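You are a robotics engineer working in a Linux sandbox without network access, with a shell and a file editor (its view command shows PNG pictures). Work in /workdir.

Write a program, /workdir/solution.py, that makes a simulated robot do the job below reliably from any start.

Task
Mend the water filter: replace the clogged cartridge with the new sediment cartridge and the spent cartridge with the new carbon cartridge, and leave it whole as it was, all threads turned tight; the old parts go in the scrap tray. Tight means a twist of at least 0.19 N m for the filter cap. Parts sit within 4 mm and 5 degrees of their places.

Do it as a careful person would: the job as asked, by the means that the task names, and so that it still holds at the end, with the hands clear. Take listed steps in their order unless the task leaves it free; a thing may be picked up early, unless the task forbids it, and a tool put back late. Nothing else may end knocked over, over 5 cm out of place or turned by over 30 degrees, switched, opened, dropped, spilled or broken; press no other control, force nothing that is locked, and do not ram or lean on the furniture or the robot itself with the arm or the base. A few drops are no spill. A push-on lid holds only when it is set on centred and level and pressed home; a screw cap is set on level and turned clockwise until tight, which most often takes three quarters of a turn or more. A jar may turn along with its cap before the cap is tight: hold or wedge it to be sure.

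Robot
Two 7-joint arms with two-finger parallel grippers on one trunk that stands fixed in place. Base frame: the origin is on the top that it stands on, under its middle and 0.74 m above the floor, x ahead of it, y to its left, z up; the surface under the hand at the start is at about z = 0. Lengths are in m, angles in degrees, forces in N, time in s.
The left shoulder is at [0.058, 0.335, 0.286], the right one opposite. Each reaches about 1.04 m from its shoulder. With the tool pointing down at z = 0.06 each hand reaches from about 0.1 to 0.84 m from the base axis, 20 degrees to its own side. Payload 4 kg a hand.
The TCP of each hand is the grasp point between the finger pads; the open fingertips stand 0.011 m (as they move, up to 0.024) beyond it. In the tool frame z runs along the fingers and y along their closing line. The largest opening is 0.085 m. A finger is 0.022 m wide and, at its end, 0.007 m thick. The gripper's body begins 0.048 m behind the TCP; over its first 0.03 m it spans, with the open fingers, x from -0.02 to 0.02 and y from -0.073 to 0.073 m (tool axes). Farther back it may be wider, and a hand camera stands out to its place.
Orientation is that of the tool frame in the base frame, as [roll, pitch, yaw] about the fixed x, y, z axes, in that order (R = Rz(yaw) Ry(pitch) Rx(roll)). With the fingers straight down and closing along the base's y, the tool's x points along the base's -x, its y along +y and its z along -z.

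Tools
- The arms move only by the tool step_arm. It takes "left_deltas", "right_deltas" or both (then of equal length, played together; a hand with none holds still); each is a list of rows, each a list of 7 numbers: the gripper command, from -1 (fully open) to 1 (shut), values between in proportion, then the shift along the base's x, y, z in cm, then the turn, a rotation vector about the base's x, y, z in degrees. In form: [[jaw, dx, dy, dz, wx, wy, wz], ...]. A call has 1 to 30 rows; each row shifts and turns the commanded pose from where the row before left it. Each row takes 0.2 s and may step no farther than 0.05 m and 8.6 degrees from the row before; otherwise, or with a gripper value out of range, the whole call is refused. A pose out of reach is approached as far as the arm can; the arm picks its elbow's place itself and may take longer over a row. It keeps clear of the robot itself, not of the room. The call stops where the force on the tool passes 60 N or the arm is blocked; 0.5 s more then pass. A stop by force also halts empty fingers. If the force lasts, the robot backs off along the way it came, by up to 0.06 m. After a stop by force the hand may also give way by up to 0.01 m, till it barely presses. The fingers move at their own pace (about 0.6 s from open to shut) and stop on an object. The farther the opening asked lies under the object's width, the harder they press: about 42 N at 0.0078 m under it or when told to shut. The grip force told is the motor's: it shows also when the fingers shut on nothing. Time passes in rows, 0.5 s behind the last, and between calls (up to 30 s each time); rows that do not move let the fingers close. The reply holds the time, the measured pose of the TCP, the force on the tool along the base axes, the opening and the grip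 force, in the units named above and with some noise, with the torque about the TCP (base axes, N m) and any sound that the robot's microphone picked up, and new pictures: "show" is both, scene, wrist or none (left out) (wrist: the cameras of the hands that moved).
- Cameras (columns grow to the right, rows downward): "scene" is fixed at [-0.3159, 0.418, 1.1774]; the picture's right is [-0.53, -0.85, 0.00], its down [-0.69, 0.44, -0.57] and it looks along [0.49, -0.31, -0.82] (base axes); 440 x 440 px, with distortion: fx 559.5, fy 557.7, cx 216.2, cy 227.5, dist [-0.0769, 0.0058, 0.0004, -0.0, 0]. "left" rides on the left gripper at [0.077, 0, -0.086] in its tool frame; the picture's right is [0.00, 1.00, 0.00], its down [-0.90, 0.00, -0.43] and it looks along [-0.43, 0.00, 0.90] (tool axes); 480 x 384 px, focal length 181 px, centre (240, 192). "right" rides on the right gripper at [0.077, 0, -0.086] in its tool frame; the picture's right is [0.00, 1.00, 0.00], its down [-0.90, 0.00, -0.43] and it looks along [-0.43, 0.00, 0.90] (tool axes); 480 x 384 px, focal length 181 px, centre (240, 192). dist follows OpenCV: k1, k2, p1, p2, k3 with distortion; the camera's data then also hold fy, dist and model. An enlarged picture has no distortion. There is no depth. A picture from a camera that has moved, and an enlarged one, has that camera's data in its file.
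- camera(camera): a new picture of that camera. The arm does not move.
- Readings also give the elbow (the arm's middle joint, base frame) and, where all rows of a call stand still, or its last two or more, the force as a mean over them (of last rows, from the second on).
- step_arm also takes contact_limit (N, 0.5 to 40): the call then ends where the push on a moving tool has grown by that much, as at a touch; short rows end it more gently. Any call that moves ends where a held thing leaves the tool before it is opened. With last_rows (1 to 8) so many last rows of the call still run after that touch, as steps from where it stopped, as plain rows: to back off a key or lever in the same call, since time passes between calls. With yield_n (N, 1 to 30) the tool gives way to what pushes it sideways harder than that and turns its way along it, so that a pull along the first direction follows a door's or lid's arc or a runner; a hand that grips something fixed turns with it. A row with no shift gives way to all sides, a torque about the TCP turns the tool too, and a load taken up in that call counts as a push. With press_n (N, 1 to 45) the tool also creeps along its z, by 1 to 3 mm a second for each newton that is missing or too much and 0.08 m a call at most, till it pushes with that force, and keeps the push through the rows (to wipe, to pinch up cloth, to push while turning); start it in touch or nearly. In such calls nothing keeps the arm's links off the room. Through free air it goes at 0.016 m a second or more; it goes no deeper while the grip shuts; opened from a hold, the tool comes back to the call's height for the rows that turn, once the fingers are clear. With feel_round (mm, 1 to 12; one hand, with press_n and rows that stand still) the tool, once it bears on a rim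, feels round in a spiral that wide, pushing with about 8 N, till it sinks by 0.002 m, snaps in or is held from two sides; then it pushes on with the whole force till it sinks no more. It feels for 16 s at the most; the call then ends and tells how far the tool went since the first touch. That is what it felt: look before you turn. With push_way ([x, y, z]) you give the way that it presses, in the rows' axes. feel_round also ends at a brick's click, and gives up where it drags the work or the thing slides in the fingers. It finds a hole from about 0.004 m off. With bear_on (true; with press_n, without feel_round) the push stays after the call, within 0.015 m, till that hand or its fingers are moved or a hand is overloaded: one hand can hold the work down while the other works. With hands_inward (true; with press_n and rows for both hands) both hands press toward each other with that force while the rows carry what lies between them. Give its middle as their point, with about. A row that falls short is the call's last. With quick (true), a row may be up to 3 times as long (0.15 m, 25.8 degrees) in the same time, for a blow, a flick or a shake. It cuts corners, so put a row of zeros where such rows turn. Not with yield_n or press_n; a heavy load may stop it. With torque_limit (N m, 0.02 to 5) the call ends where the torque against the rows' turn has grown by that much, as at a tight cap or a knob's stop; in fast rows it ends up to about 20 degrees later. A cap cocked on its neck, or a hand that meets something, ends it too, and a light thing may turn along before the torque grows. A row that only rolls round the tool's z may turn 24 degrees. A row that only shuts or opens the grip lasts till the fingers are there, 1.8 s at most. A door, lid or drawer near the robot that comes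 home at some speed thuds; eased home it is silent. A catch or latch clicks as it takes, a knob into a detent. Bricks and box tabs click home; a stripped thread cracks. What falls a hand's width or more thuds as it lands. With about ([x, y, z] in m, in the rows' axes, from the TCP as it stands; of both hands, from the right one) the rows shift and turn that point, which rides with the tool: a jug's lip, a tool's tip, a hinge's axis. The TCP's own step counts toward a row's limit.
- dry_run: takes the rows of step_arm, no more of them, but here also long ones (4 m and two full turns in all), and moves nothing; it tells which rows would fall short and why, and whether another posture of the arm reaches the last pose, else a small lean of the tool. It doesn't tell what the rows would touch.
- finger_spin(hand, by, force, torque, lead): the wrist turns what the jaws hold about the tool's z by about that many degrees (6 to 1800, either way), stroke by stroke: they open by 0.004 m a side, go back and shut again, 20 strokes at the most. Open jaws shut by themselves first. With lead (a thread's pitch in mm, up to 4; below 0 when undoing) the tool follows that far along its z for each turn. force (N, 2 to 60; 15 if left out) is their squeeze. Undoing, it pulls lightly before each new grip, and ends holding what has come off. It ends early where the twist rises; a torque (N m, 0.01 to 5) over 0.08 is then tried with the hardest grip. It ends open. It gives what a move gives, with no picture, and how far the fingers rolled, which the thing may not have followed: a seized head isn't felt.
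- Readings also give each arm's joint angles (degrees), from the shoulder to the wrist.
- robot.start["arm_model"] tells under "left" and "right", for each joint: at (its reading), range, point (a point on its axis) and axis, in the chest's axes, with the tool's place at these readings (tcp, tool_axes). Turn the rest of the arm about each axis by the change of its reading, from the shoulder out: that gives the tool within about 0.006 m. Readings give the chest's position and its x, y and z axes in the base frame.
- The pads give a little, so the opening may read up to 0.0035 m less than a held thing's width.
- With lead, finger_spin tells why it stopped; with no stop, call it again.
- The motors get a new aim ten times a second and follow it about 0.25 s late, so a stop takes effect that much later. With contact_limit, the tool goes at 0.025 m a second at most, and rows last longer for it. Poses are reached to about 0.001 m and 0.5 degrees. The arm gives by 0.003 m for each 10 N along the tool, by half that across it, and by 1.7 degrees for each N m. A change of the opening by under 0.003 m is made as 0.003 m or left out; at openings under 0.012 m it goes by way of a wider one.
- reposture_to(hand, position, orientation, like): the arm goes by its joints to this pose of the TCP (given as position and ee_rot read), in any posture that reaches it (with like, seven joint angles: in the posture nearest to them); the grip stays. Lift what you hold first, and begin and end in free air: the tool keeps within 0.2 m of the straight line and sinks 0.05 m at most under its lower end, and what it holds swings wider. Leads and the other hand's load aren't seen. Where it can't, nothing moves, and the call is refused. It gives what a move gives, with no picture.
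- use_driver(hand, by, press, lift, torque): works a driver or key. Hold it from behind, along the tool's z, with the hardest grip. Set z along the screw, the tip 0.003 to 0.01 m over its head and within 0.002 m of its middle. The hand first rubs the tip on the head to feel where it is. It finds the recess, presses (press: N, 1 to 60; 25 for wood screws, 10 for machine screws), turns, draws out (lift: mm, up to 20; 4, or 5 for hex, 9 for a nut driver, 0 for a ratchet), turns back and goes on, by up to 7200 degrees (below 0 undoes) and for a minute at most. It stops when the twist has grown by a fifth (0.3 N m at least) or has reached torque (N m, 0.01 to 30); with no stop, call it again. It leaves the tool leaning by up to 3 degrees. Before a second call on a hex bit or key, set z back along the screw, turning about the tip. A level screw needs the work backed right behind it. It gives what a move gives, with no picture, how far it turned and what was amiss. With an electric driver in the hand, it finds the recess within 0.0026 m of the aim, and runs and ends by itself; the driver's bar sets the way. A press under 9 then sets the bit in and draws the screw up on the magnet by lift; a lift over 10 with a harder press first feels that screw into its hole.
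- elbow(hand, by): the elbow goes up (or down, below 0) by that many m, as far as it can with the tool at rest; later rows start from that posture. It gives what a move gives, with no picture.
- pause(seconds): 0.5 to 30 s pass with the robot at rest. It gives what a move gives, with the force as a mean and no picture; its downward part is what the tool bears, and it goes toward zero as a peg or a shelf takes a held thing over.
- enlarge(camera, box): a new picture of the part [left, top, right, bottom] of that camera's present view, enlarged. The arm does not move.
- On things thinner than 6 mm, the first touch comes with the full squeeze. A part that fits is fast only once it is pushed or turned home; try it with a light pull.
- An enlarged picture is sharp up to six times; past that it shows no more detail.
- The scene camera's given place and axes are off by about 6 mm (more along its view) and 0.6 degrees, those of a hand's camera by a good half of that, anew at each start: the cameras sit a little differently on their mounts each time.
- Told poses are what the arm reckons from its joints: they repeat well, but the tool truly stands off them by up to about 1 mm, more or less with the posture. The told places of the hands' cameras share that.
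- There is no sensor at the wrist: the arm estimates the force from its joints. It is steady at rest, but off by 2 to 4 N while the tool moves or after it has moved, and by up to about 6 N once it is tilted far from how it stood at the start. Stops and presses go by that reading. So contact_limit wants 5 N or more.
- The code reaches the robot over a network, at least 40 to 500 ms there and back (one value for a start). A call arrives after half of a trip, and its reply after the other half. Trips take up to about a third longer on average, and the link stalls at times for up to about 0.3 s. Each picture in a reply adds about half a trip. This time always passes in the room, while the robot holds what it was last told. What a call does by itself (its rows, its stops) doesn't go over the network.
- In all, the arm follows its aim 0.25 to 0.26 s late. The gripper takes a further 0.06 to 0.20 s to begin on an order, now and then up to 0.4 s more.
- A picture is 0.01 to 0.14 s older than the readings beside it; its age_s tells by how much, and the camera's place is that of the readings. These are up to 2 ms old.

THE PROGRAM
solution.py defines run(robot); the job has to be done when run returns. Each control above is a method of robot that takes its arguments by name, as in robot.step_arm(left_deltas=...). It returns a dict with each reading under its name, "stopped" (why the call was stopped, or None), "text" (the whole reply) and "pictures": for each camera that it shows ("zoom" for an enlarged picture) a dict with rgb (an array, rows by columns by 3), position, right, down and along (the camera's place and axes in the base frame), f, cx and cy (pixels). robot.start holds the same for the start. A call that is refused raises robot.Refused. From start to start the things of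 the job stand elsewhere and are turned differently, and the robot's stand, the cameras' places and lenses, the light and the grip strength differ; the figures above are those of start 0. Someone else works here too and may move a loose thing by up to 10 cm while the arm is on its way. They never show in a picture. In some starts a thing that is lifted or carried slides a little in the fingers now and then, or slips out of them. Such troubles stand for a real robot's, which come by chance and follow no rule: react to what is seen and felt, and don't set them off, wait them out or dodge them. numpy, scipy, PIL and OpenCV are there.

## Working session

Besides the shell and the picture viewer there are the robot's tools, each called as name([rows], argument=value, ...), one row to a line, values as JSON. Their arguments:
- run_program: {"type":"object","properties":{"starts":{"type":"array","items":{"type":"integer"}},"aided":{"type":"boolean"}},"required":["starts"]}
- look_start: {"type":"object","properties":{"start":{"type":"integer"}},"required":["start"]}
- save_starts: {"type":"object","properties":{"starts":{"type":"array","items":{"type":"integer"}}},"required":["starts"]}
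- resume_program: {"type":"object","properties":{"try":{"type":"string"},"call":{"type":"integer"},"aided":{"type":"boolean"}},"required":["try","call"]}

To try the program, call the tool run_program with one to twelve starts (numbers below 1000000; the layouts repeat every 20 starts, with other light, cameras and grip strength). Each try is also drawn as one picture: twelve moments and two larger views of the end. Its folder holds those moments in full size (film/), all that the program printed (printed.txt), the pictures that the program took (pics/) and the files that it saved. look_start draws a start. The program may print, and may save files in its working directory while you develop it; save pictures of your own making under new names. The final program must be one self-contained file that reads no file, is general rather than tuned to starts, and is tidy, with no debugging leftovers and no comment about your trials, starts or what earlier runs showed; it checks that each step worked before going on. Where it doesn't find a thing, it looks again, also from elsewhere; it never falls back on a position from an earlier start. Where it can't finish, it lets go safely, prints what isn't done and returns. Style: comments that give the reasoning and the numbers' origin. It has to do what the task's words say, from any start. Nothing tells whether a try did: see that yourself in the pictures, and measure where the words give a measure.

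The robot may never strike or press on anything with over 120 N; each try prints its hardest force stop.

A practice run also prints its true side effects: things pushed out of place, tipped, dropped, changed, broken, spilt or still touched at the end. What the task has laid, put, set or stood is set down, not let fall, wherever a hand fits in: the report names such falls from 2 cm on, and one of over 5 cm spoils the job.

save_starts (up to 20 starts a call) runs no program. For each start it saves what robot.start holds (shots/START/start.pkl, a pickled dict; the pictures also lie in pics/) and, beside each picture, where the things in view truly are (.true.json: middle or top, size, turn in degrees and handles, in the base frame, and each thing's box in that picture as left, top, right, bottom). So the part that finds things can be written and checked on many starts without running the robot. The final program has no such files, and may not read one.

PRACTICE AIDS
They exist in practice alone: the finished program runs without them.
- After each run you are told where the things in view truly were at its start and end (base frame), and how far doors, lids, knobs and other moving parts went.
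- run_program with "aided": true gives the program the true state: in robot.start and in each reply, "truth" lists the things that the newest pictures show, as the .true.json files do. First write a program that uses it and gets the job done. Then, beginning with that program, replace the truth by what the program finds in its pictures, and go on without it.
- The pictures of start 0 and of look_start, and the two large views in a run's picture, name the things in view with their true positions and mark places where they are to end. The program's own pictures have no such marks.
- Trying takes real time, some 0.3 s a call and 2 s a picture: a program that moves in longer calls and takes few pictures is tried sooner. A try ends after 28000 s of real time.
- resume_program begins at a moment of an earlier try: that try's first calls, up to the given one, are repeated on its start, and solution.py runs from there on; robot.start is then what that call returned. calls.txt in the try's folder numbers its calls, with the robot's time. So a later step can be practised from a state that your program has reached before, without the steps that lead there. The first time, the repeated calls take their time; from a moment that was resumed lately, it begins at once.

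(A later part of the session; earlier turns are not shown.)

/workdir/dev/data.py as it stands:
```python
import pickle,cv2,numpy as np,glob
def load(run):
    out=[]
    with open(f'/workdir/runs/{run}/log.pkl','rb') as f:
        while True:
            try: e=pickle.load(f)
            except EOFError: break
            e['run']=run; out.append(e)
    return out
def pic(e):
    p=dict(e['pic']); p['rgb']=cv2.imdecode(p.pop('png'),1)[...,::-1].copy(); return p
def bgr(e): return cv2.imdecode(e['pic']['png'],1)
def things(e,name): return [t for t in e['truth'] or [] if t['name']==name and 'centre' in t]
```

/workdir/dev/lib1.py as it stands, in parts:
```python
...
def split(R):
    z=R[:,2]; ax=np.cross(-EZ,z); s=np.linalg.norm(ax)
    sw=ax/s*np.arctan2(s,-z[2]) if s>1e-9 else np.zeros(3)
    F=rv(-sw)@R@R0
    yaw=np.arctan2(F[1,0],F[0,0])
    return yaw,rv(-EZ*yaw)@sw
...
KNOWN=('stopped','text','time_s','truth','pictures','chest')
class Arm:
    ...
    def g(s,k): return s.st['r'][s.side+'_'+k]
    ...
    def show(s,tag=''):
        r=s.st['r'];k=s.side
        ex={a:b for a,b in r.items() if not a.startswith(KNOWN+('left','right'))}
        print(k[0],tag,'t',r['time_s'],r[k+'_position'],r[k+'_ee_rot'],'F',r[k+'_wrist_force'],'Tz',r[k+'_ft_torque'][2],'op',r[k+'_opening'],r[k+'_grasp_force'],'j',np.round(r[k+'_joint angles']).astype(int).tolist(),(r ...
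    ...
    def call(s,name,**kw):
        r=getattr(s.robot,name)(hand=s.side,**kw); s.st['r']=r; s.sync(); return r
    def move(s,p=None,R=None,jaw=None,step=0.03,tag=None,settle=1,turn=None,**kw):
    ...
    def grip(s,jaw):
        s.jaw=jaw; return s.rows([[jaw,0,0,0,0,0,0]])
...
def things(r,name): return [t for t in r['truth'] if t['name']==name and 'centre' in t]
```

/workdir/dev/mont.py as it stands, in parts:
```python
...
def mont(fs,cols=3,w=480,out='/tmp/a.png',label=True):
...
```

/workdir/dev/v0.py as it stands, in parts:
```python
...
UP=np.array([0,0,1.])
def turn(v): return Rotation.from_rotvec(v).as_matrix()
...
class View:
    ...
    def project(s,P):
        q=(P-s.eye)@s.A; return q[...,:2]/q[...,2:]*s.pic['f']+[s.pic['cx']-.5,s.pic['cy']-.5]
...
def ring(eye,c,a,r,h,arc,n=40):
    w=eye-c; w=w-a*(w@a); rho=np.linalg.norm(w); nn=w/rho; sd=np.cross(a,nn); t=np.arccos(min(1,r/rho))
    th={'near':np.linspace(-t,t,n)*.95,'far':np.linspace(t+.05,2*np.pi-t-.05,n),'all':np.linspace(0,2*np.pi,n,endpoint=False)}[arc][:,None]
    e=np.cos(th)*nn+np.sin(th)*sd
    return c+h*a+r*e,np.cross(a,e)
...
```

View /tmp/a.png

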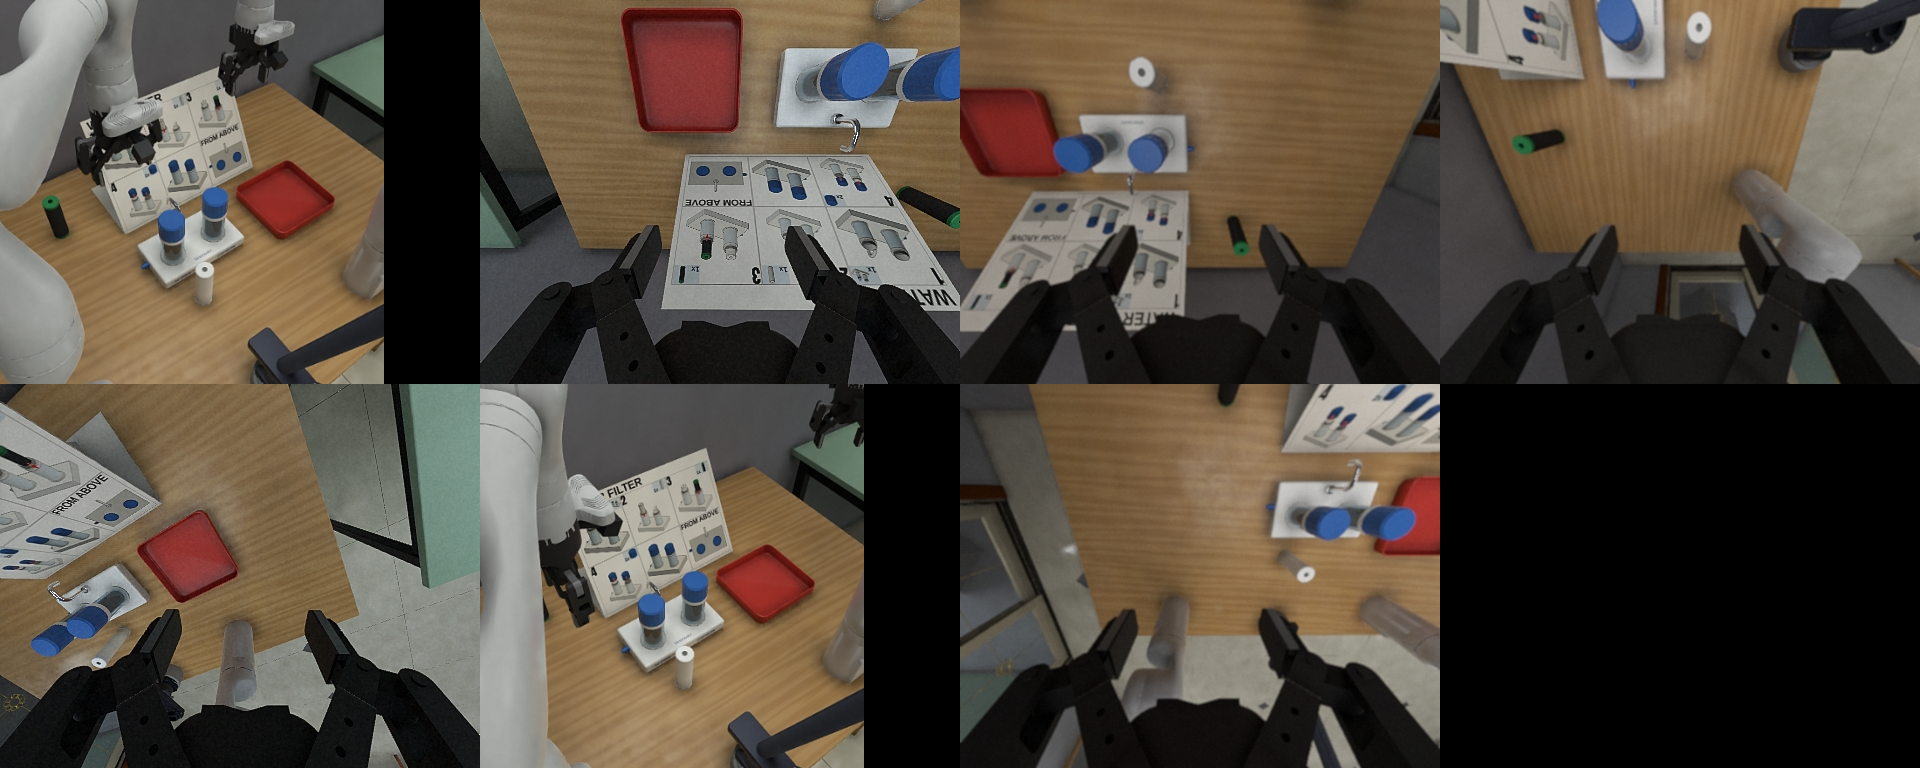

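```bash
cd /workdir && cat > /tmp/s.py <<'E'
import sys; sys.path.insert(0,'dev')
from data import *; from mont import mont
D=load('010_start1')
mont([bgr(D[i]) for i in (12,13,14,28,30,35,44,46,47,48,49,51,55,57,59,60,62,64,66,72)],5,380)
E
python3 /tmp/s.py
```

```text
(no output)
```

View /tmp/a.png

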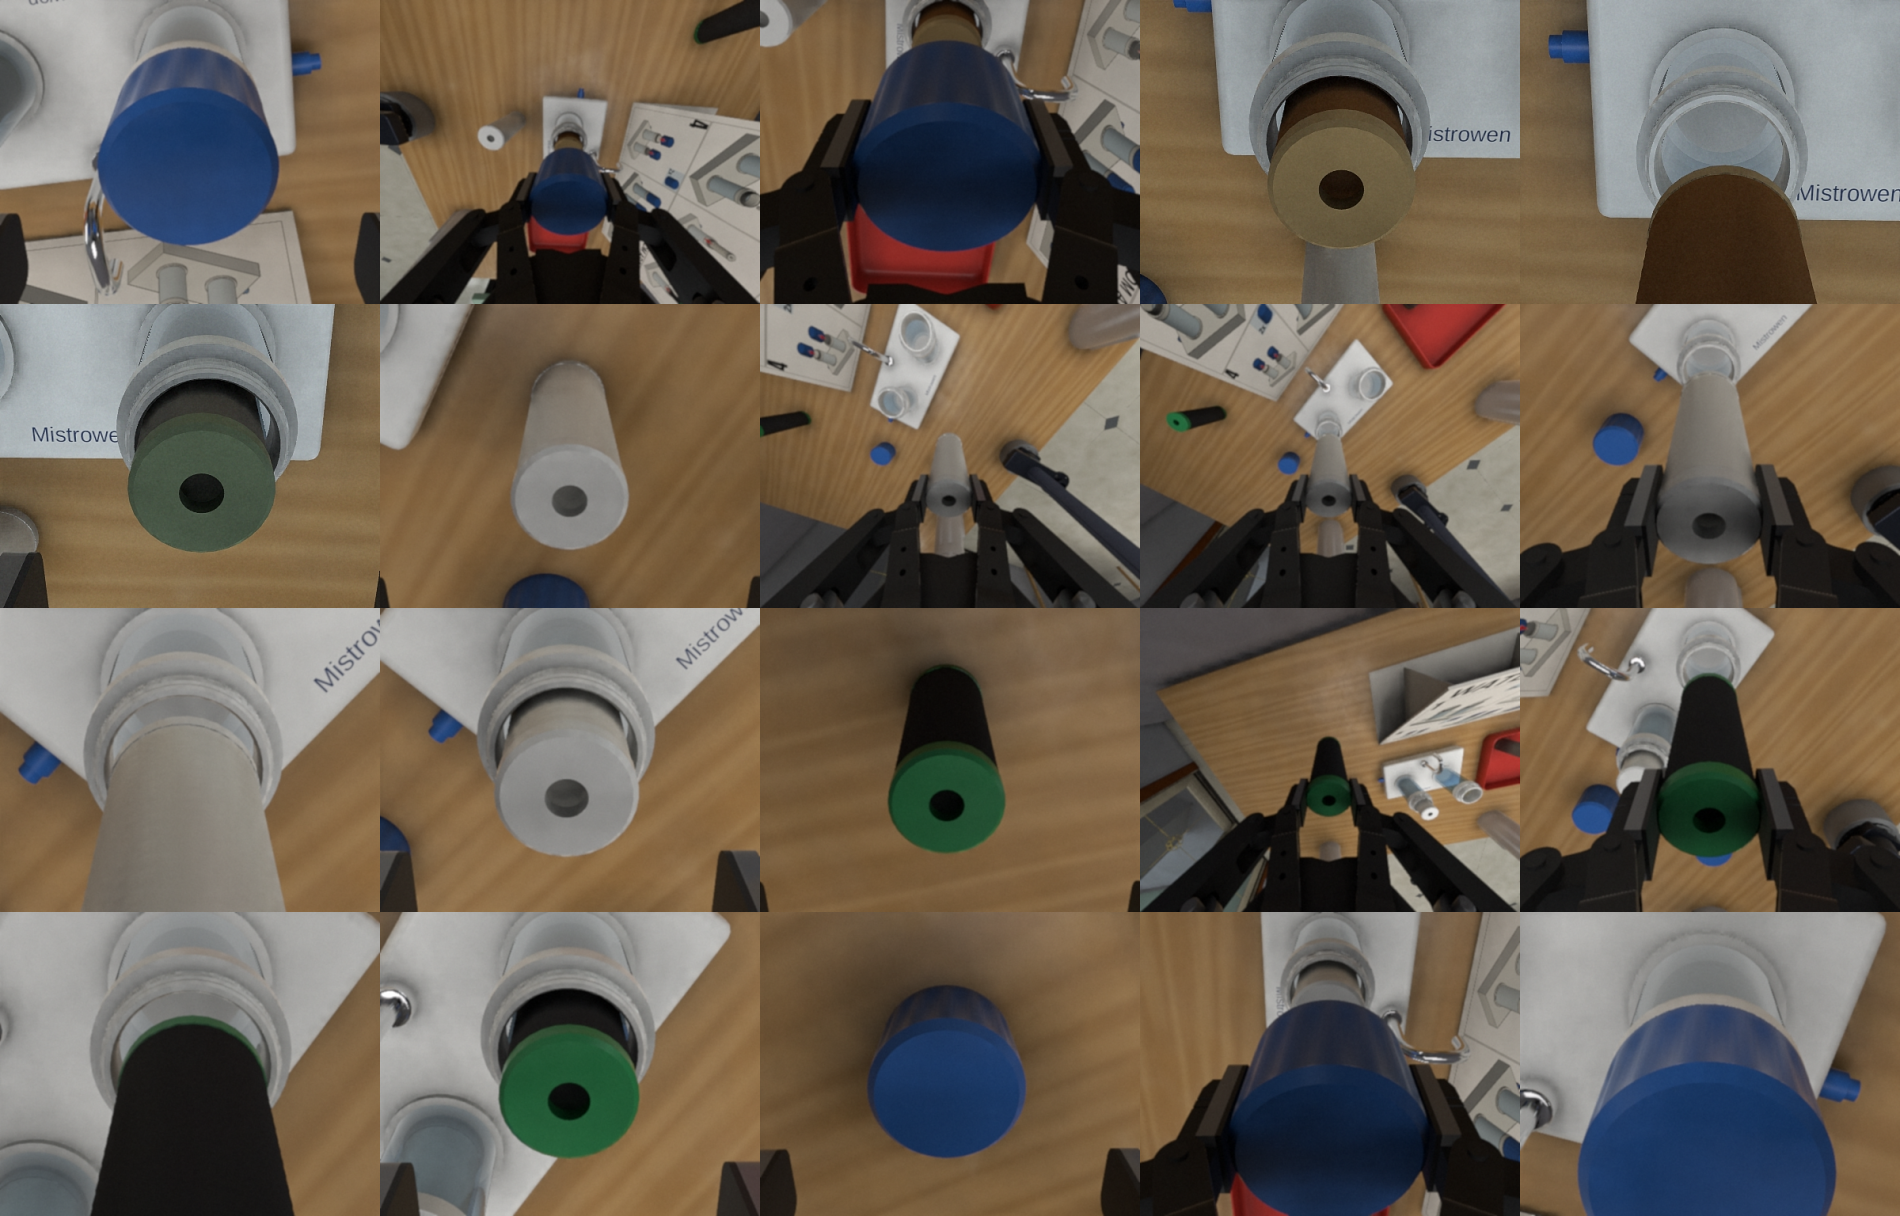

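```bash
cd /workdir && grep -n "" runs/010_start1/calls.txt | sed -n '1,3p' | cut -c1-200; grep -n "press_n" runs/010_start1/calls.txt | cut -c1-200; grep -n -A18 "turn 2" runs/010_start1/printed.txt | cut -c1-170 | head -24; python3 -c "
import pickle
s=pickle.load(open('shots/0/start.pkl','rb'))
print([j['range'] for j in s['arm_model']['left']['joints']] if 'joints' in s['arm_model']['left'] else s['arm_model']['left'])
"; cat dev/e5.py
```

```text
1:1 1.1 s step_arm
2:2 7.0 s step_arm
3:3 10.2 s step_arm
46:l turn 2 t 286.5 [0.3553, 0.0081, 0.1527] [179.5, 0.2, 172.4] F [-1.4, -0.5, 3.5] Tz 0.1 op 0.058 26.5 j [61, 28, 19, 102, -10, 52, 150]  
47-       1060 0.15 None None
48-       1065 0.31 None None
49-       1070 0.37 None None
50-       1075 0.41 None None
51-       1080 0.4 [([0.383, -0.041, 0.068], -90.0)] -42.0
52-       1085 1.0 [([0.383, -0.041, 0.068], -90.0)] -45.0
53-       1090 0.54 [([0.383, -0.041, 0.068], -90.0)] -45.0
54-       1095 0.41 [([0.383, -0.041, 0.068], -90.0)] -45.0
55-   see done filter cap [0.355, 0.008, 0.146] -45.0 0 rel [ -0.4  -0.8 -62.5]
56-   see over filter cap [0.18, 0.14, 0.023] -144.0 0 rel [  0.    0.4 -77. ]
57-   see carried filter cap [0.355, -0.106, 0.234] -40.0 0 rel [-0.7 -0.2 -6.3]
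58-r set t 338.4 [0.3554, -0.1072, 0.1616] [179.9, -0.2, 177.9] F [-1.8, -2.4, 3.1] Tz 0.02 op 0.0577 27.0 j [-12, 52, -87, 112, 54, 74, 85] stopped in row 6 (right hand)
59-r turn 0 t 346.4 [0.3549, -0.1066, 0.1593] [180.0, -0.1, -101.9] F [-1.9, -2.2, 6.2] Tz 0.11 op 0.0577 26.3 j [30, 20, -10, 113, 4, 47, -143]  
60-r turn 1 t 359.8 [0.3551, -0.1059, 0.1579] [-179.9, 0.1, -101.8] F [-2.5, -0.1, 2.5] Tz 0.05 op 0.058 26.5 j [19, 22, -24, 113, 12, 48, -151]  
61:r turn 2 t 372.8 [0.355, -0.1061, 0.157] [-179.9, 0.1, -101.8] F [-2.5, -2.1, 5.2] Tz -0.02 op 0.0572 26.9 j [17, 22, -26, 113, 13, 48, -152]  
62-       1060 0.09 None None
63-       1065 0.16 None None
64-       1070 0.21 None None
65-       1075 0.35 None None
66-       1080 0.35 [([0.383, -0.04, 0.068], -90.0)] -35.0
67-       1085 0.26 [([0.383, -0.04, 0.068], -90.0)] -40.0
68-       1090 0.33 [([0.383, -0.04, 0.068], -90.0)] -41.0
69-       1095 0.84 [([0.383, -0.04, 0.068], -90.0)] -41.0
{'at': [-27.35, 22.77, -52.93, 85.01, 18.2, 81.26, 153.83], 'range': [[-175.0, 175.0], [-126.0, 126.0], [-175.0, 175.0], [2.0, 145.0], [-175.0, 175.0], [-117.0, 117.0], [-175.0, 175.0]], 'point': [[0.06, 0.33, -0.1283], [0.0575, 0.3348, 0.0], [0.1269, 0.3778, 0.194], [0.1968, 0.4097, 0.39], [0.3793, 0.3132, 0.3602], [0.4732, 0.2668, 0.3441], [0.473, 0.2667, 0.1767]], 'axis': [[0.0, 0.0, -1.0], [-0.4594, 0.8882, 0.0], [0.3437, 0.1778, 0.9221], [0.3766, 0.8734, -0.3088], [0.8869, -0.4362, -0.1522], [0.4413, 0.8973, -0.0001], [-0.0003, 0.0, -1.0]], 'slides': [False, False, False, False, False, False, False], 'tcp': [0.473, 0.2667, 0.0346], 'tool_axes': [[-1.0, 0.0003, 0.0003], [0.0003, 1.0, 0.0], [-0.0003, 0.0, -1.0]]}
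import time
def run(robot):
    st={'r':robot.start}
    L=Arm(robot,'left',st);R=Arm(robot,'right',st)
    def T(tag,f):
        t=time.time(); s0=st['r']['time_s']; r=f(); print(tag,'real %.1f'%(time.time()-t),'sim',r.get('time_s',s0)-s0); return r
    a=L
    T('cam',lambda:robot.camera(camera='left'))
    T('cam',lambda:robot.camera(camera='scene'))
    T('zoom',lambda:robot.enlarge(camera='left',box=[140,112,340,272]))
    T('zoom',lambda:robot.enlarge(camera='left',box=[200,160,280,224]))
    T('dry',lambda:robot.dry_run(left_deltas=[[-1,0,0,1,0,0,0]]*10))
    T('still',lambda:a.rows([[-1,0,0,0,0,0,0]]*20))
    T('one',lambda:a.rows([[-1,0,0,0,0,0,0]]))
    def err(tag): print(tag,((a.p-a.cp)*1000).round(1),Rot.from_matrix(a.R@a.cR.T).as_rotvec(degrees=True).round(1),st['r']['time_s'],a.g('joint angles'))
    err('start')
    T('move',lambda:a.move([0.255,0.058,0.24],pose(5),step=0.045,settle=0)); err('moved')
    a.rows([[-1,0,0,0,0,0,0]]);err('wait')
    a.rows([[-1,0,0,0,0,0,0]]*3);err('wait')
    tgt=a.cp.copy()
    for i in range(4):
        d=tgt-a.p; a.rows([[-1,*(d*100),0,0,0]]); print('  corr',(d*1000).round(1),'->',((a.p-tgt)*1000).round(1))
    for k in range(2):
      for sg in(1,-1):
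        for i in range(3):
            T('turn',lambda:a.rows([[-1,0,0,0,0,0,sg*22.5]]*4)) if k==0 and i==0 else a.rows([[-1,0,0,0,0,0,sg*22.5]]*4); err('t')
    T('stroke',lambda:a.rows([[-1,0,0,0,0,0,22.5]]*12));err('s')
    T('stroke',lambda:a.rows([[-1,0,0,0,0,0,-22.5]]*12));err('s')
    for d in([0,0,-1],[0,0,1],[0.1,0,0],[0.1,0,0],[-0.1,0,0],[0,0.1,0],[0,-0.1,0],[0,0,0.1],[0,0,-0.1]):
        a.rows([[-1,*d,0,0,0]]);err(d)
```

```bash
cd /workdir && awk '$2>280 && $2<300' runs/010_start1/calls.txt | head -12; cat > dev/e6.py <<'E'
def run(robot):
    st={'r':robot.start}
    a=Arm(robot,'left',st); a.jaw=1
    a.show('begin')
    def tz(): return a.g('ft_torque')[2]
    r=a.call('finger_spin',by=200,force=15,torque=0.3,lead=3); a.show('spin'); print([l for l in r['text'].split('\n') if 'joint' not in l and 'chest' not in l and not l.startswith('right')][:12])
    r=a.call('finger_spin',by=60,force=15,torque=0.3,lead=3); a.show('spin2'); print({k:v for k,v in r.items() if not k.startswith(KNOWN+('left','right'))})
    a.jaw=-1; a.grip(-1); a.move(a.cp+[0,0,0.06]); q=robot.camera(camera='left'); print([(t['centre'],t['yaw']) for t in things(q,'filter cap')])
E
cat dev/lib1.py dev/e6.py > solution.py
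```

```text
168 286.5 s step_arm
169 291.5 s step_arm
170 297.7 s step_arm
171 298.4 s step_arm
172 299.2 s step_arm
173 299.9 s step_arm
```

resume_program(try="010_start1", call=170, aided=true)

```text
start 1: the program ran to its end; ended at 325 s after 5 calls; force stops 0; side effects: none; picture: runs/011_start1/film.png
truly, at the start (base frame, m): sediment cartridge middle [0.237, 0.006, 0.063], turned -35.0 degrees; carbon cartridge middle [0.59, 0.193, 0.063], turned 39.0 degrees; filter cap middle [0.355, 0.008, 0.146], turned -90.0 degrees; filter cap middle [0.355, -0.108, 0.146], turned -90.0 degrees; clogged cartridge middle [0.355, 0.008, 0.101], turned -90.0 degrees; spent cartridge middle [0.355, -0.108, 0.101], turned -90.0 degrees; scrap tray top [0.345, -0.34, 0.004], turned -90.0 degrees; leaflet middle [0.588, -0.146, 0.133], turned -90.0 degrees; scrap tray middle [0.345, -0.34, 0.018], turned -90.0 degrees; water filter middle [0.383, -0.041, 0.068], turned -90.0 degrees
truly, at the end (base frame, m): sediment cartridge middle [0.355, 0.008, 0.101], turned -16.0 degrees; carbon cartridge middle [0.354, -0.107, 0.101], turned 0.0 degrees; filter cap middle [0.355, 0.008, 0.146], turned -42.0 degrees; filter cap middle [0.18, 0.14, 0.023], turned -144.0 degrees; clogged cartridge middle [0.395, -0.386, 0.067], turned -95.0 degrees; spent cartridge middle [0.396, -0.295, 0.067], turned -90.0 degrees; scrap tray top [0.345, -0.34, 0.004], turned -90.0 degrees; water filter middle [0.383, -0.041, 0.068], turned -90.0 degrees; leaflet middle [0.588, -0.146, 0.133], turned -90.0 degrees; scrap tray middle [0.345, -0.34, 0.018], turned -90.0 degrees
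, 52, 103, -32, 59, 71]  {'arm_model': {'left': {'at': [21.85, 11.14, -19.92, 84.52, 3.81, 85.0, 138.27], 'range': [[-175.0, 175.0], [-126.0, 126.0], [-175.0, 175.0], [2.0, 145.0], [-175.0, 175.0], [-117.0, 117.0], [-175.0, 175.0]], 'point': [[0.06, 0.33, -0.1283], [0.062, 0.335, 0.0], [0.1021, 0.3258, 0.2065], [0.1356, 0.3059, 0.4133], [0.2863, 0.1628, 0.3955], [0.3649, 0.0924, 0.3863], [0.3648, 0.0923, 0.2189]], 'axis': [[0.0, 0.0, -1.0], [0.3722, 0.9281, 0.0], [0.1793, -0.0719, 0.9812], [0.6602, 0.7482, -0.0658], [0.7432, -0.6634, -0.0871], [0.666, 0.746, 0.0004], [0.0002, 0.0003, -1.0]], 'slides': [False, False, False, False, False, False, False], 'tcp': [0.3649, 0.0924, 0.0768], 'tool_axes': [[-1.0, 0.0005, -0.0002], [0.0005, 1.0, 0.0003], [0.0002, 0.0003, -1.0]]}, 'right': {'at': [-36.1, 28.31, -70.37, 83.67, 26.59, 86.4, 146.36], 'range': [[-175.0, 175.0], [-126.0, 126.0], [-175.0, 175.0], [2.0, 145.0], [-175.0, 175.0], [-117.0, 117.0], [-175.0, 175.0]], 'point': [[0.06, -0.33, -0.1283], [0.0568, -0.3343, 0.0], [0.1337, -0.3983, 0.1853], [0.2113, -0.4522, 0.3733], [0.3816, -0.3323, 0.3634], [0.4695, -0.2736, 0.3569], [0.4696, -0.2733, 0.1894]], 'axis': [[0.0, 0.0, 1.0], [0.5892, 0.808, 0.0], [-0.3831, 0.2794, -0.8804], [-0.472, 0.7601, 0.4466], [-0.8314, -0.5523, 0.0613], [-0.5534, 0.8329, -0.0001], [-0.0013, -0.0007, 1.0]], 'slides': [False, False, False, False, False, False, False], 'tcp': [0.4698, -0.2732, 0.0474], 'tool_axes': [[-1.0, 0.0008, -0.0013], [0.0008, 1.0, 0.0007], [0.0013, 0.0007, -1.0]]}}}
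l spin t 311.5 [0.355, 0.0078, 0.1506] [179.8, 0.4, -87.8] F [-1.2, -1.0, -0.4] Tz -0.02 op 0.072 0.1 j [77, 33, 44, 103, -27, 56, 66] the twist at the wrist rose to the torque asked for {'fingers rolled': 42.0, 'strokes': 2}
['time_s: 311.5', 'left_position: [0.355, 0.0078, 0.1506]', 'left_ee_rot: [179.8, 0.4, -87.8]', 'left_wrist_force: [-1.2, -1.0, -0.4]', 'left_mean force: [-1.12, -1.12, -0.36]', 'left_ft_torque: [0.16, -0.08, -0.02]', 'left_opening: 0.072', 'left_grasp_force: 0.1', 'left_elbow: [0.1181, 0.1071, 0.638]', 'fingers rolled: 42.0', 'strokes: 2', 'stopped: the twist at the wrist rose to the torque asked for']
l spin2 t 323.0 [0.3554, 0.0074, 0.1509] [180.0, 0.4, -91.8] F [0.0, -0.9, -0.2] Tz -0.01 op 0.0715 0.0 j [76, 32, 42, 103, -25, 56, 68] the twist at the wrist rose to the torque asked for {'fingers rolled': 1.0, 'strokes': 2}
{'fingers rolled': 1.0, 'strokes': 2}
[([0.355, 0.008, 0.146], -42.0), ([0.18, 0.14, 0.023], -144.0)]
```

```bash
cd /workdir
cat dev/t2.py; python3 - <<'E'
import json,pickle
s=pickle.load(open('/workdir/shots/3/start.pkl','rb'))
print({k:(v if k!='rgb' else v.shape) for k,v in s['pictures']['left'].items()})
print({k:(v if k!='rgb' else v.shape) for k,v in s['pictures']['scene'].items()})
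import glob
print(glob.glob('/workdir/shots/3/pics/*'))
print(json.dumps(json.load(open(glob.glob('/workdir/shots/3/pics/*left.true.json')[0])))[:1500])
E
```

```text
import sys; sys.path.insert(0,'dev')
from data import *; from v0 import *; from mont import mont
M=pickle.load(open('dev/mounts.pkl','rb'))
def rect(e,c,z,half,grid):
    v=View(pic(e),M[e['run'],e['cam']]); n=560
    k=(np.arange(n)-n/2+.5)/n*2*half
    P=np.stack(np.broadcast_arrays(c[0]-k[:,None],c[1]-k[None],z+0*k[None]),-1)
    uv=v.project(P).astype(np.float32); im=cv2.remap(bgr(e),uv[...,0],uv[...,1],cv2.INTER_CUBIC)
    im=cv2.convertScaleAbs(im,alpha=1.3)
    for g in np.arange(-20,21)*grid:
        i=int(round(n/2+g/half*n/2-.5))
        for j in np.arange(-20,21)*grid:
            cv2.circle(im,(i,int(round(n/2+j/half*n/2-.5))),1,(0,0,255) if g and j else (0,255,0),-1)
    return im
D=load('010_start1')
def f(tag,i=0): return [e for e in D if e['tag']==tag][i]
h=[0.355,0.008]
print([ (e['tag'],e['cam']) for e in D if not e['zoom']][:22])
mont([rect(f('housing'),h,0.135,0.035,0.005),rect(f('housing'),h,0.123,0.035,0.005),rect(f('old'),h,0.163,0.035,0.005),
 rect(f('calib:filter cap',0),[0.375,-0.05],0.03,0.16,0.02),rect(f('calib:filter cap',3),[0.375,-0.05],0.03,0.16,0.02),rect(f('calib:filter cap',4),[0.375,-0.05],0.03,0.16,0.02)],3,620)
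{'position': array([0.2569, 0.1747, 0.4769]), 'right': array([1.e-04, 1.e+00, 7.e-04]), 'down': array([ 9.028e-01, -4.000e-04,  4.302e-01]), 'along': array([ 4.302e-01,  5.000e-04, -9.028e-01]), 'f': 181.3, 'cx': 240.0, 'cy': 192.0, 'age_s': 0.037, 'rgb': (384, 480, 3)}
{'position': array([0.1934, 0.614 , 0.7831]), 'right': array([-0.9868, -0.1622,  0.    ]), 'down': array([-0.1224,  0.7449, -0.6558]), 'along': array([ 0.1064, -0.6471, -0.7549]), 'f': 484.0, 'cx': 216.2, 'cy': 227.5, 'fy': 482.4, 'dist': array([-0.0769,  0.0058,  0.0004, -0.    ,  0.    ]), 'model': 'radial', 'age_s': 0.03, 'rgb': (440, 440, 3)}
['/workdir/shots/3/pics/000_scene.png', '/workdir/shots/3/pics/000_left.json', '/workdir/shots/3/pics/000_left.png', '/workdir/shots/3/pics/000_scene.json', '/workdir/shots/3/pics/000_scene.true.json', '/workdir/shots/3/pics/000_right.true.json', '/workdir/shots/3/pics/000_right.png', '/workdir/shots/3/pics/000_left.true.json', '/workdir/shots/3/pics/000_right.json']
{"time_s": 0.0, "things": [{"name": "sediment cartridge", "centre": [0.195, 0.134, 0.063], "size": [0.039, 0.039, 0.125], "yaw": -111.0, "tilt": 0, "foot_top_z": [0.0, 0.125], "box": [204, 51, 231, 86]}, {"name": "carbon cartridge", "centre": [0.334, 0.245, 0.063], "size": [0.039, 0.039, 0.125], "yaw": 86.0, "tilt": 0, "foot_top_z": [0.0, 0.125], "box": [260, 131, 286, 159]}, {"name": "filter cap", "centre": [0.305, 0.108, 0.146], "size": [0.058, 0.058, 0.046], "yaw": -90.0, "tilt": 0, "foot_top_z": [0.123, 0.169], "box": [184, 118, 221, 155]}, {"name": "filter cap", "centre": [0.305, -0.008, 0.146], "size": [0.058, 0.058, 0.046], "yaw": -90.0, "tilt": 0, "foot_top_z": [0.123, 0.169], "box": [116, 119, 161, 155]}, {"name": "clogged cartridge", "centre": [0.305, 0.108, 0.101], "size": [0.039, 0.039, 0.125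], "yaw": -90.0, "tilt": 0, "foot_top_z": [0.038, 0.163]}, {"name": "spent cartridge", "centre": [0.305, -0.008, 0.101], "size": [0.039, 0.039, 0.125], "yaw": -90.0, "tilt": 0, "foot_top_z": [0.038, 0.163], "box": [156, 121, 171, 138]}, {"name": "scrap tray", "top": [0.295, -0.24, 0.004], "size": [0.194, 0.184], "yaw": -90.0}, {"name": "water filter", "centre": [0.333, 0.059, 0.068], "size": [0.248, 0.167, 0.135], "yaw": -90.0, "tilt": 0, "foot_top_z": [0.0, 0.135], "box": [135, 103, 244, 182]}, {"name": "leaflet", "centre": [0.582, 0.057, 0.133], "size": [0.42, 0.193, 0.265], "yaw": -98.0, "tilt": 0, "foot_top_z": [0.0, 0.265], "box": [90, 184, 280, 317]}, {"name": "scrap tra
```

```bash
cd /workdir && cat > /tmp/s.py <<'E'
import json,glob,numpy as np,pickle,cv2,sys
sys.path.insert(0,'dev'); from mont import mont
from v0 import *
def truth(i):
    T={}
    for f in glob.glob(f'/workdir/shots/{i}/pics/*.true.json'):
        for t in json.load(open(f))['things']:
            if 'centre' in t: T[t['name']+(str(round(t['centre'][1],2)) if t['name']=='filter cap' else '')]=t
    return T
def boxd(c,t):
    a=np.radians(t['yaw']); q=np.array([[np.cos(a),np.sin(a)],[-np.sin(a),np.cos(a)]])@(np.array(c[:2])-t['centre'][:2])
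    return np.hypot(*np.maximum(abs(q)-np.array(t['size'][:2])/2,0))
for i in range(20):
    T=truth(i); o=[]
    for n in('sediment cartridge','carbon cartridge'):
        if n in T: c=T[n]['centre']; o+= [c[:2],'lf %.3f fl %.3f'%(boxd(c,T['leaflet']),boxd(c,T['water filter']))]
        else: o+=['?']
    print(i,T['water filter']['centre'][:2],T['leaflet']['centre'][:2],T['leaflet']['yaw'],*o)
from data import *
M=pickle.load(open('dev/mounts.pkl','rb'))
D=load('010_start1'); ims=[]
for k in(1,4,41,42,57,52):
    e=D[k]; v=View(pic(e),M[e['run'],e['cam']]); im=cv2.resize(bgr(e),None,fx=1.3,fy=1.3)
    t=things(D[1],'leaflet')[0]; a=np.radians(t['yaw']); A=turn(UP*a)
    P=np.array([[x,y,z] for x in(-.21,.21) for y in(-.0965,.0965) for z in(0,.265)])@A.T+[*t['centre'][:2],0]
    uv=((v.project(P)+.5)*1.3).astype(int)
    for i in range(8):
        for j in(1,2,4):
            if not i&j: cv2.line(im,tuple(uv[i]),tuple(uv[i|j]),(0,255,0),1)
    ims.append(im)
mont(ims,3,624)
E
python3 /tmp/s.py
```

```text
0 [0.283, 0.009] [0.545, 0.035] -85.0 [0.251, 0.265] lf 0.182 fl 0.132 [0.332, 0.221] lf 0.099 fl 0.088
1 [0.383, -0.041] [0.588, -0.146] -90.0 [0.237, 0.006] lf 0.254 fl 0.063 [0.59, 0.193] lf 0.129 fl 0.165
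2 [0.333, 0.059] [0.597, 0.15] -90.0 [0.172, 0.135] lf 0.329 fl 0.078 [0.34, 0.276] lf 0.160 fl 0.093
3 [0.333, 0.059] [0.582, 0.057] -98.0 [0.195, 0.134] lf 0.297 fl 0.055 [0.334, 0.245] lf 0.175 fl 0.062
4 [0.283, -0.041] [0.517, -0.089] -92.0 [0.137, 0.199] lf 0.300 fl 0.132 [0.139, 0.006] lf 0.285 fl 0.060
5 [0.283, 0.009] [0.534, -0.041] -99.0 [0.393, 0.311] lf 0.151 fl 0.180 [0.218, 0.269] lf 0.268 fl 0.136
6 [0.333, -0.041] [0.582, -0.045] -96.0 [0.193, 0.145] lf 0.310 fl 0.084 [0.348, 0.16] lf 0.158 fl 0.077
7 [0.383, 0.059] [0.619, 0.077] -98.0 [0.355, 0.278] lf 0.193 fl 0.095 [0.282, 0.237] lf 0.259 fl 0.057
8 [0.383, 0.009] [0.625, 0.13] -100.0 [0.235, 0.088] lf 0.280 fl 0.065 [0.191, 0.275] lf 0.356 fl 0.179
9 [0.333, 0.059] [0.56, 0.031] -82.0 [0.251, 0.253] lf 0.186 fl 0.070 [0.118, 0.112] lf 0.330 fl 0.132
10 [0.383, -0.091] [0.647, -0.034] -91.0 [0.21, -0.026] lf 0.341 fl 0.090 [0.466, 0.167] lf 0.088 fl 0.134
11 [0.383, 0.009] [0.659, 0.063] -92.0 [0.424, 0.225] lf 0.144 fl 0.092 [0.254, 0.234] lf 0.314 fl 0.111
12 [0.333, 0.059] [0.562, 0.109] -100.0 [0.087, 0.223] lf 0.391 fl 0.167 [0.352, 0.245] lf 0.134 fl 0.062
13 [0.383, 0.009] [0.631, -0.083] -82.0 [0.222, 0.069] lf 0.287 fl 0.077 [0.393, 0.255] lf 0.183 fl 0.122
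14 [0.333, -0.041] [0.586, -0.156] -98.0 [0.45, 0.128] lf 0.094 fl 0.056 [0.062, 0.133] lf 0.463 fl 0.194
15 [0.333, 0.059] [0.551, 0.076] -86.0 [0.206, 0.263] lf 0.235 fl 0.091 [0.175, 0.08] lf 0.278 fl 0.075
16 [0.333, 0.059] [0.563, 0.116] -97.0 [0.31, 0.449] lf 0.215 fl 0.266 [0.273, 0.315] lf 0.216 fl 0.132
17 [0.333, 0.059] [0.612, 0.023] -91.0 [0.183, 0.26] lf 0.337 fl 0.102 [0.147, 0.102] lf 0.370 fl 0.103
18 [0.283, 0.109] [0.482, -0.003] -90.0 [0.231, 0.421] lf 0.264 fl 0.188 [0.28, 0.289] lf 0.134 fl 0.056
19 [0.383, -0.091] [0.654, -0.061] -91.0 [0.321, 0.14] lf 0.240 fl 0.107 [0.178, 0.143] lf 0.383 fl 0.164
```

View /tmp/a.png

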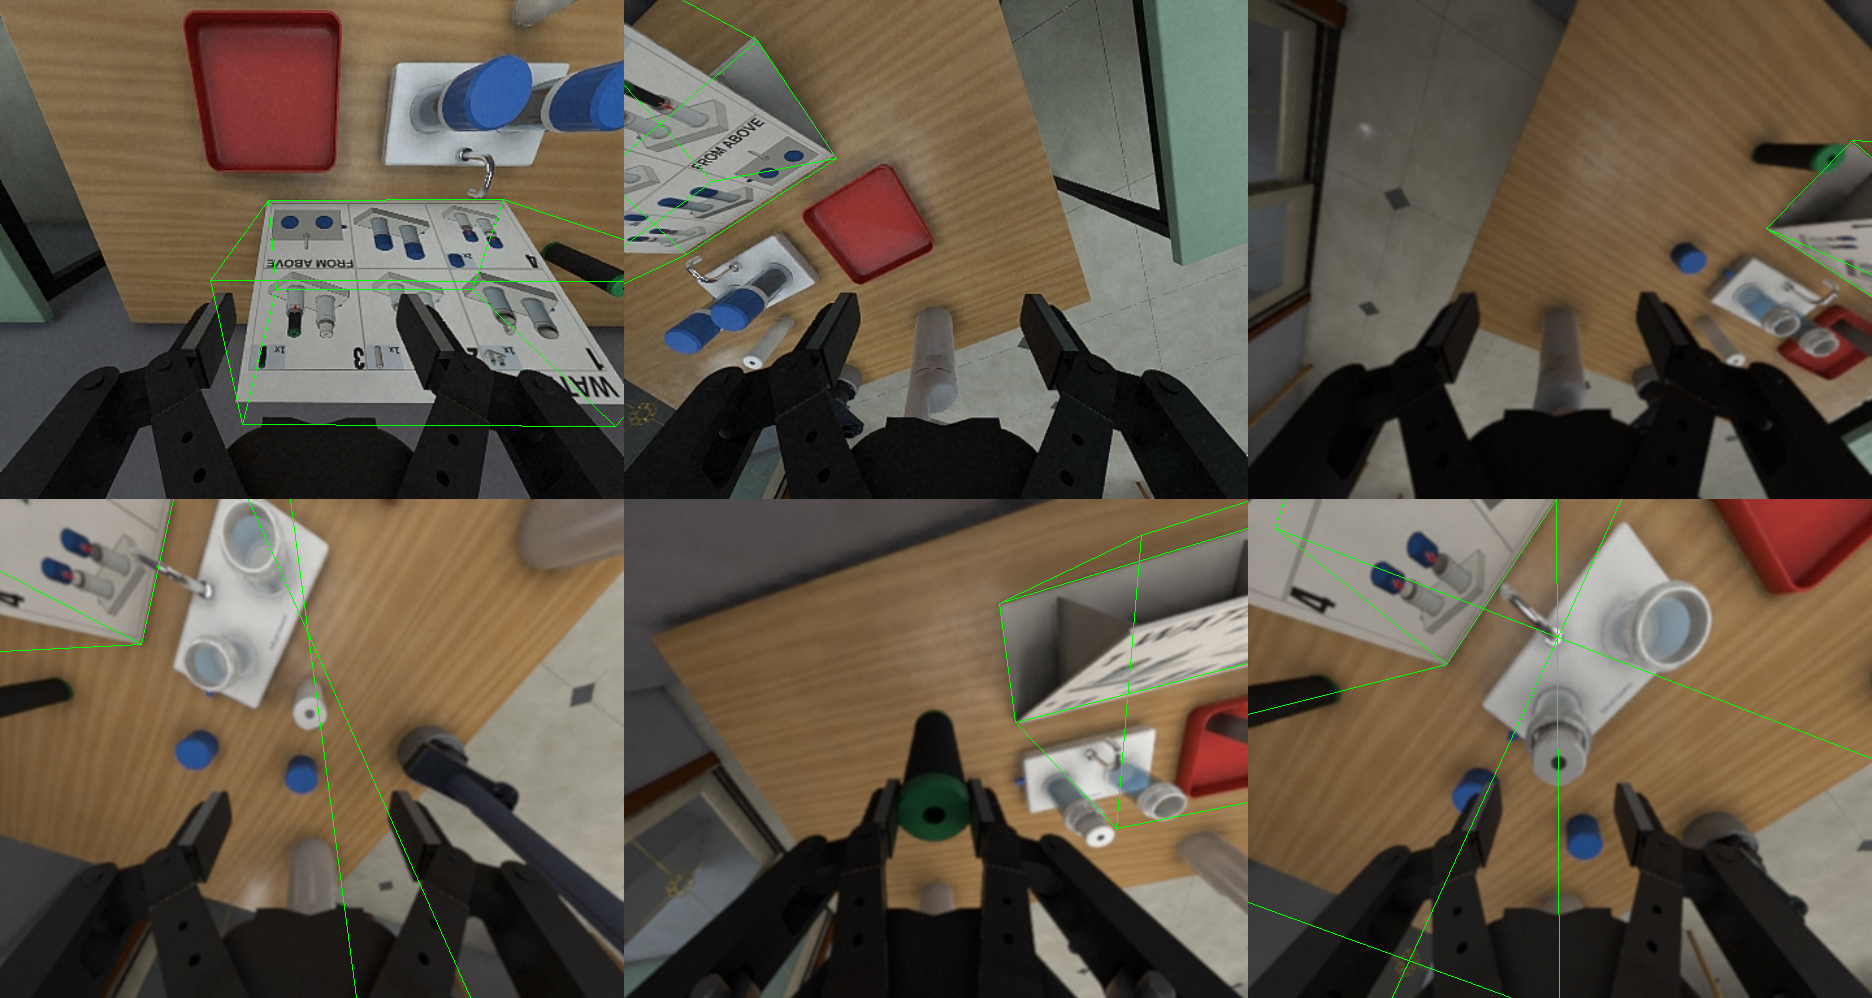

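```bash
cd /workdir && cat > /tmp/s.py <<'E'
import json,glob,numpy as np,pickle,cv2,sys,collections
sys.path.insert(0,'dev'); from mont import mont
from v0 import *; from data import *
np.set_printoptions(precision=2,suppress=True,linewidth=150)
M=pickle.load(open('dev/mounts.pkl','rb'))
S=collections.defaultdict(list)
def wood(rgb):
    r,g,b=rgb.reshape(-1,3).astype(float).T+1
    m=((r-b)/(r+b)>.2)&((r-b)/(r+b)<.6)&((r-g)/(r+g)>.07)&((r-g)/(r+g)<.25)&(r>50)
    return np.median(rgb.reshape(-1,3)[m],0),m.mean()
def feat(px,w):
    l=np.log((px+8)/(w+8)); return np.stack([l[...,0]-l[...,1],l[...,2]-l[...,1],l.mean(-1)],-1)
def samp(v,P):
    uv=np.round(v.project(np.array(P))).astype(int); ok=(uv>=0).all(1)&(uv[:,0]<480)&(uv[:,1]<215); uv=uv[ok]; return v.pic['rgb'][uv[:,1],uv[:,0]].astype(float)
for i in range(1,7):
    D=load(f'010_start{i}'); W={}
    for e in D:
        if e['zoom'] or e['cam']=='scene': continue
        v=View(pic(e),M[e['run'],e['cam']]); w,fr=wood(v.pic['rgb']); W.setdefault(e['cam'],[]).append(w)
        for t in e['truth']:
            if 'centre' not in t or 'box' not in t or t['tilt']>3: continue
            c=np.array(t['centre']); n=t['name']
            if 'cartridge' in n or 'cap' in n:
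                r,h=t['size'][0]/2,t['size'][2]/2
                d=np.linalg.norm(c+h*UP-v.eye)
                if d>0.4: continue
                held='held ' if np.linalg.norm(c+h*UP-e['read'][e['cam']+'_position'])<0.03 else ''
                if 'cap' not in n and abs(c[2]-.101)<.003 and e['tag'].startswith(('start','survey','calib','held:filter','carried:filter','tight','done')): continue
                px=samp(v,ring(v.eye,c,UP,.65*r,h,'all',8)[0])
                if len(px)>5: S[held+n+' top'].append(np.median(feat(px,w),0))
                if np.hypot(*(v.eye-c)[:2])>.06 and abs(c[2]-.101)>.003:
                    P=np.vstack([ring(v.eye,c,UP,r,k*h,'near',7)[0][1:-1] for k in(-.5,0,.4)]); px=samp(v,P)
                    if len(px)>8: S[held+n+' side'].append(np.median(feat(px,w),0))
            if n=='scrap tray':
                px=samp(v,[[c[0]+x,c[1]+y,.004] for x in(-.05,0,.05) for y in(-.05,0,.05)])
                if len(px)>6: S[n].append(np.median(feat(px,w),0))
            if n=='water filter':
                px=samp(v,[[c[0]-.018+x,c[1]-.009+y,.034] for x in(-.05,.05) for y in(-.1,0,.1)])
                if len(px)>4: S[n].append(np.median(feat(px,w),0))
            if n=='leaflet':
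                A=turn(UP*np.radians(t['yaw'])); px=samp(v,np.array([[x,-.0965+k*.165,k*.265] for x in np.linspace(-.19,.19,9) for k in(.1,.3,.5,.7)])@A.T+[*c[:2],0])
                if len(px)>8: S[n].append(np.median(feat(px,w),0))
    for k in W: print(i,k,np.percentile(W[k],[0,50,100],axis=0).round().astype(int).tolist())
for k in sorted(S): a=np.percentile(S[k],[8,50,92],axis=0).T; print('%-30s'%k,len(S[k]),*a)
E
python3 /tmp/s.py
```

```text
1 right [[116, 94, 63], [123, 100, 68], [134, 109, 75]]
1 left [[104, 81, 54], [130, 101, 66], [143, 111, 73]]
2 right [[147, 117, 77], [168, 136, 91], [190, 154, 103]]
2 left [[154, 119, 77], [169, 130, 84], [191, 148, 97]]
3 right [[134, 102, 64], [146, 112, 71], [162, 123, 78]]
3 left [[131, 101, 62], [136, 104, 65], [151, 117, 74]]
4 right [[161, 121, 77], [176, 134, 85], [195, 149, 95]]
4 left [[154, 117, 75], [170, 130, 84], [189, 144, 93]]
5 right [[146, 109, 67], [160, 119, 75], [169, 126, 80]]
5 left [[126, 92, 58], [141, 104, 64], [164, 123, 76]]
6 right [[145, 116, 69], [168, 135, 81], [181, 148, 91]]
6 left [[157, 123, 74], [173, 136, 82], [196, 154, 94]]
```

```bash
cd /workdir && sed -i "s/if 'centre' not in t or 'box' not in t or t\['tilt'\]>3: continue/if 'centre' not in t or t['tilt']>3: continue/; /^    for k in W/d" /tmp/s.py && python3 /tmp/s.py
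```

```text
carbon cartridge side          79 [-0.16 -0.13 -0.08] [0.15 0.29 0.33] [-1.43 -1.26 -1.08]
carbon cartridge top           55 [-1.13 -1.02 -0.77] [-0.12 -0.07  0.03] [-0.56 -0.28 -0.07]
clogged cartridge side         33 [0.31 0.35 0.4 ] [-0.2  -0.16 -0.11] [-1.06 -0.99 -0.89]
clogged cartridge top          33 [-0.08 -0.06 -0.05] [0.01 0.03 0.06] [-0.04  0.07  0.19]
filter cap side                172 [-0.55 -0.34 -0.19] [0.52 0.66 0.81] [-0.75 -0.46 -0.16]
filter cap top                 116 [-0.82 -0.7  -0.55] [0.78 0.86 0.9 ] [-0.36 -0.16  0.1 ]
held carbon cartridge side     13 [-0.2  -0.15 -0.11] [0.23 0.33 0.38] [-1.58 -1.27 -1.14]
held clogged cartridge side    15 [0.18 0.2  0.24] [-0.18 -0.16 -0.13] [-0.99 -0.91 -0.84]
held filter cap side           59 [-0.55 -0.45 -0.32] [0.66 0.77 0.82] [-0.72 -0.44 -0.28]
held sediment cartridge side   15 [-0.2  -0.17 -0.11] [0.25 0.31 0.35] [-0.09  0.18  0.31]
held spent cartridge side      15 [-0.18 -0.15 -0.12] [0.25 0.27 0.28] [-0.69 -0.68 -0.59]
leaflet                        99 [-0.21 -0.19 -0.18] [0.3  0.32 0.34] [0.26 0.45 0.55]
scrap tray                     82 [0.65 0.76 0.82] [0.25 0.28 0.31] [-0.49 -0.36 -0.23]
sediment cartridge side        57 [-0.17 -0.14 -0.1 ] [0.23 0.28 0.31] [-0.14  0.08  0.22]
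sediment cartridge top         56 [-0.25 -0.23 -0.21] [0.35 0.38 0.4 ] [0.29 0.58 0.7 ]
spent cartridge side           14 [-0.06 -0.02  0.04] [0.25 0.27 0.29] [-0.83 -0.64 -0.61]
spent cartridge top            36 [-0.35 -0.32 -0.3 ] [0.14 0.16 0.18] [-0.25  0.05  0.15]
water filter                   161 [-0.24 -0.22 -0.21] [0.36 0.37 0.4 ] [0.32 0.51 0.61]
```

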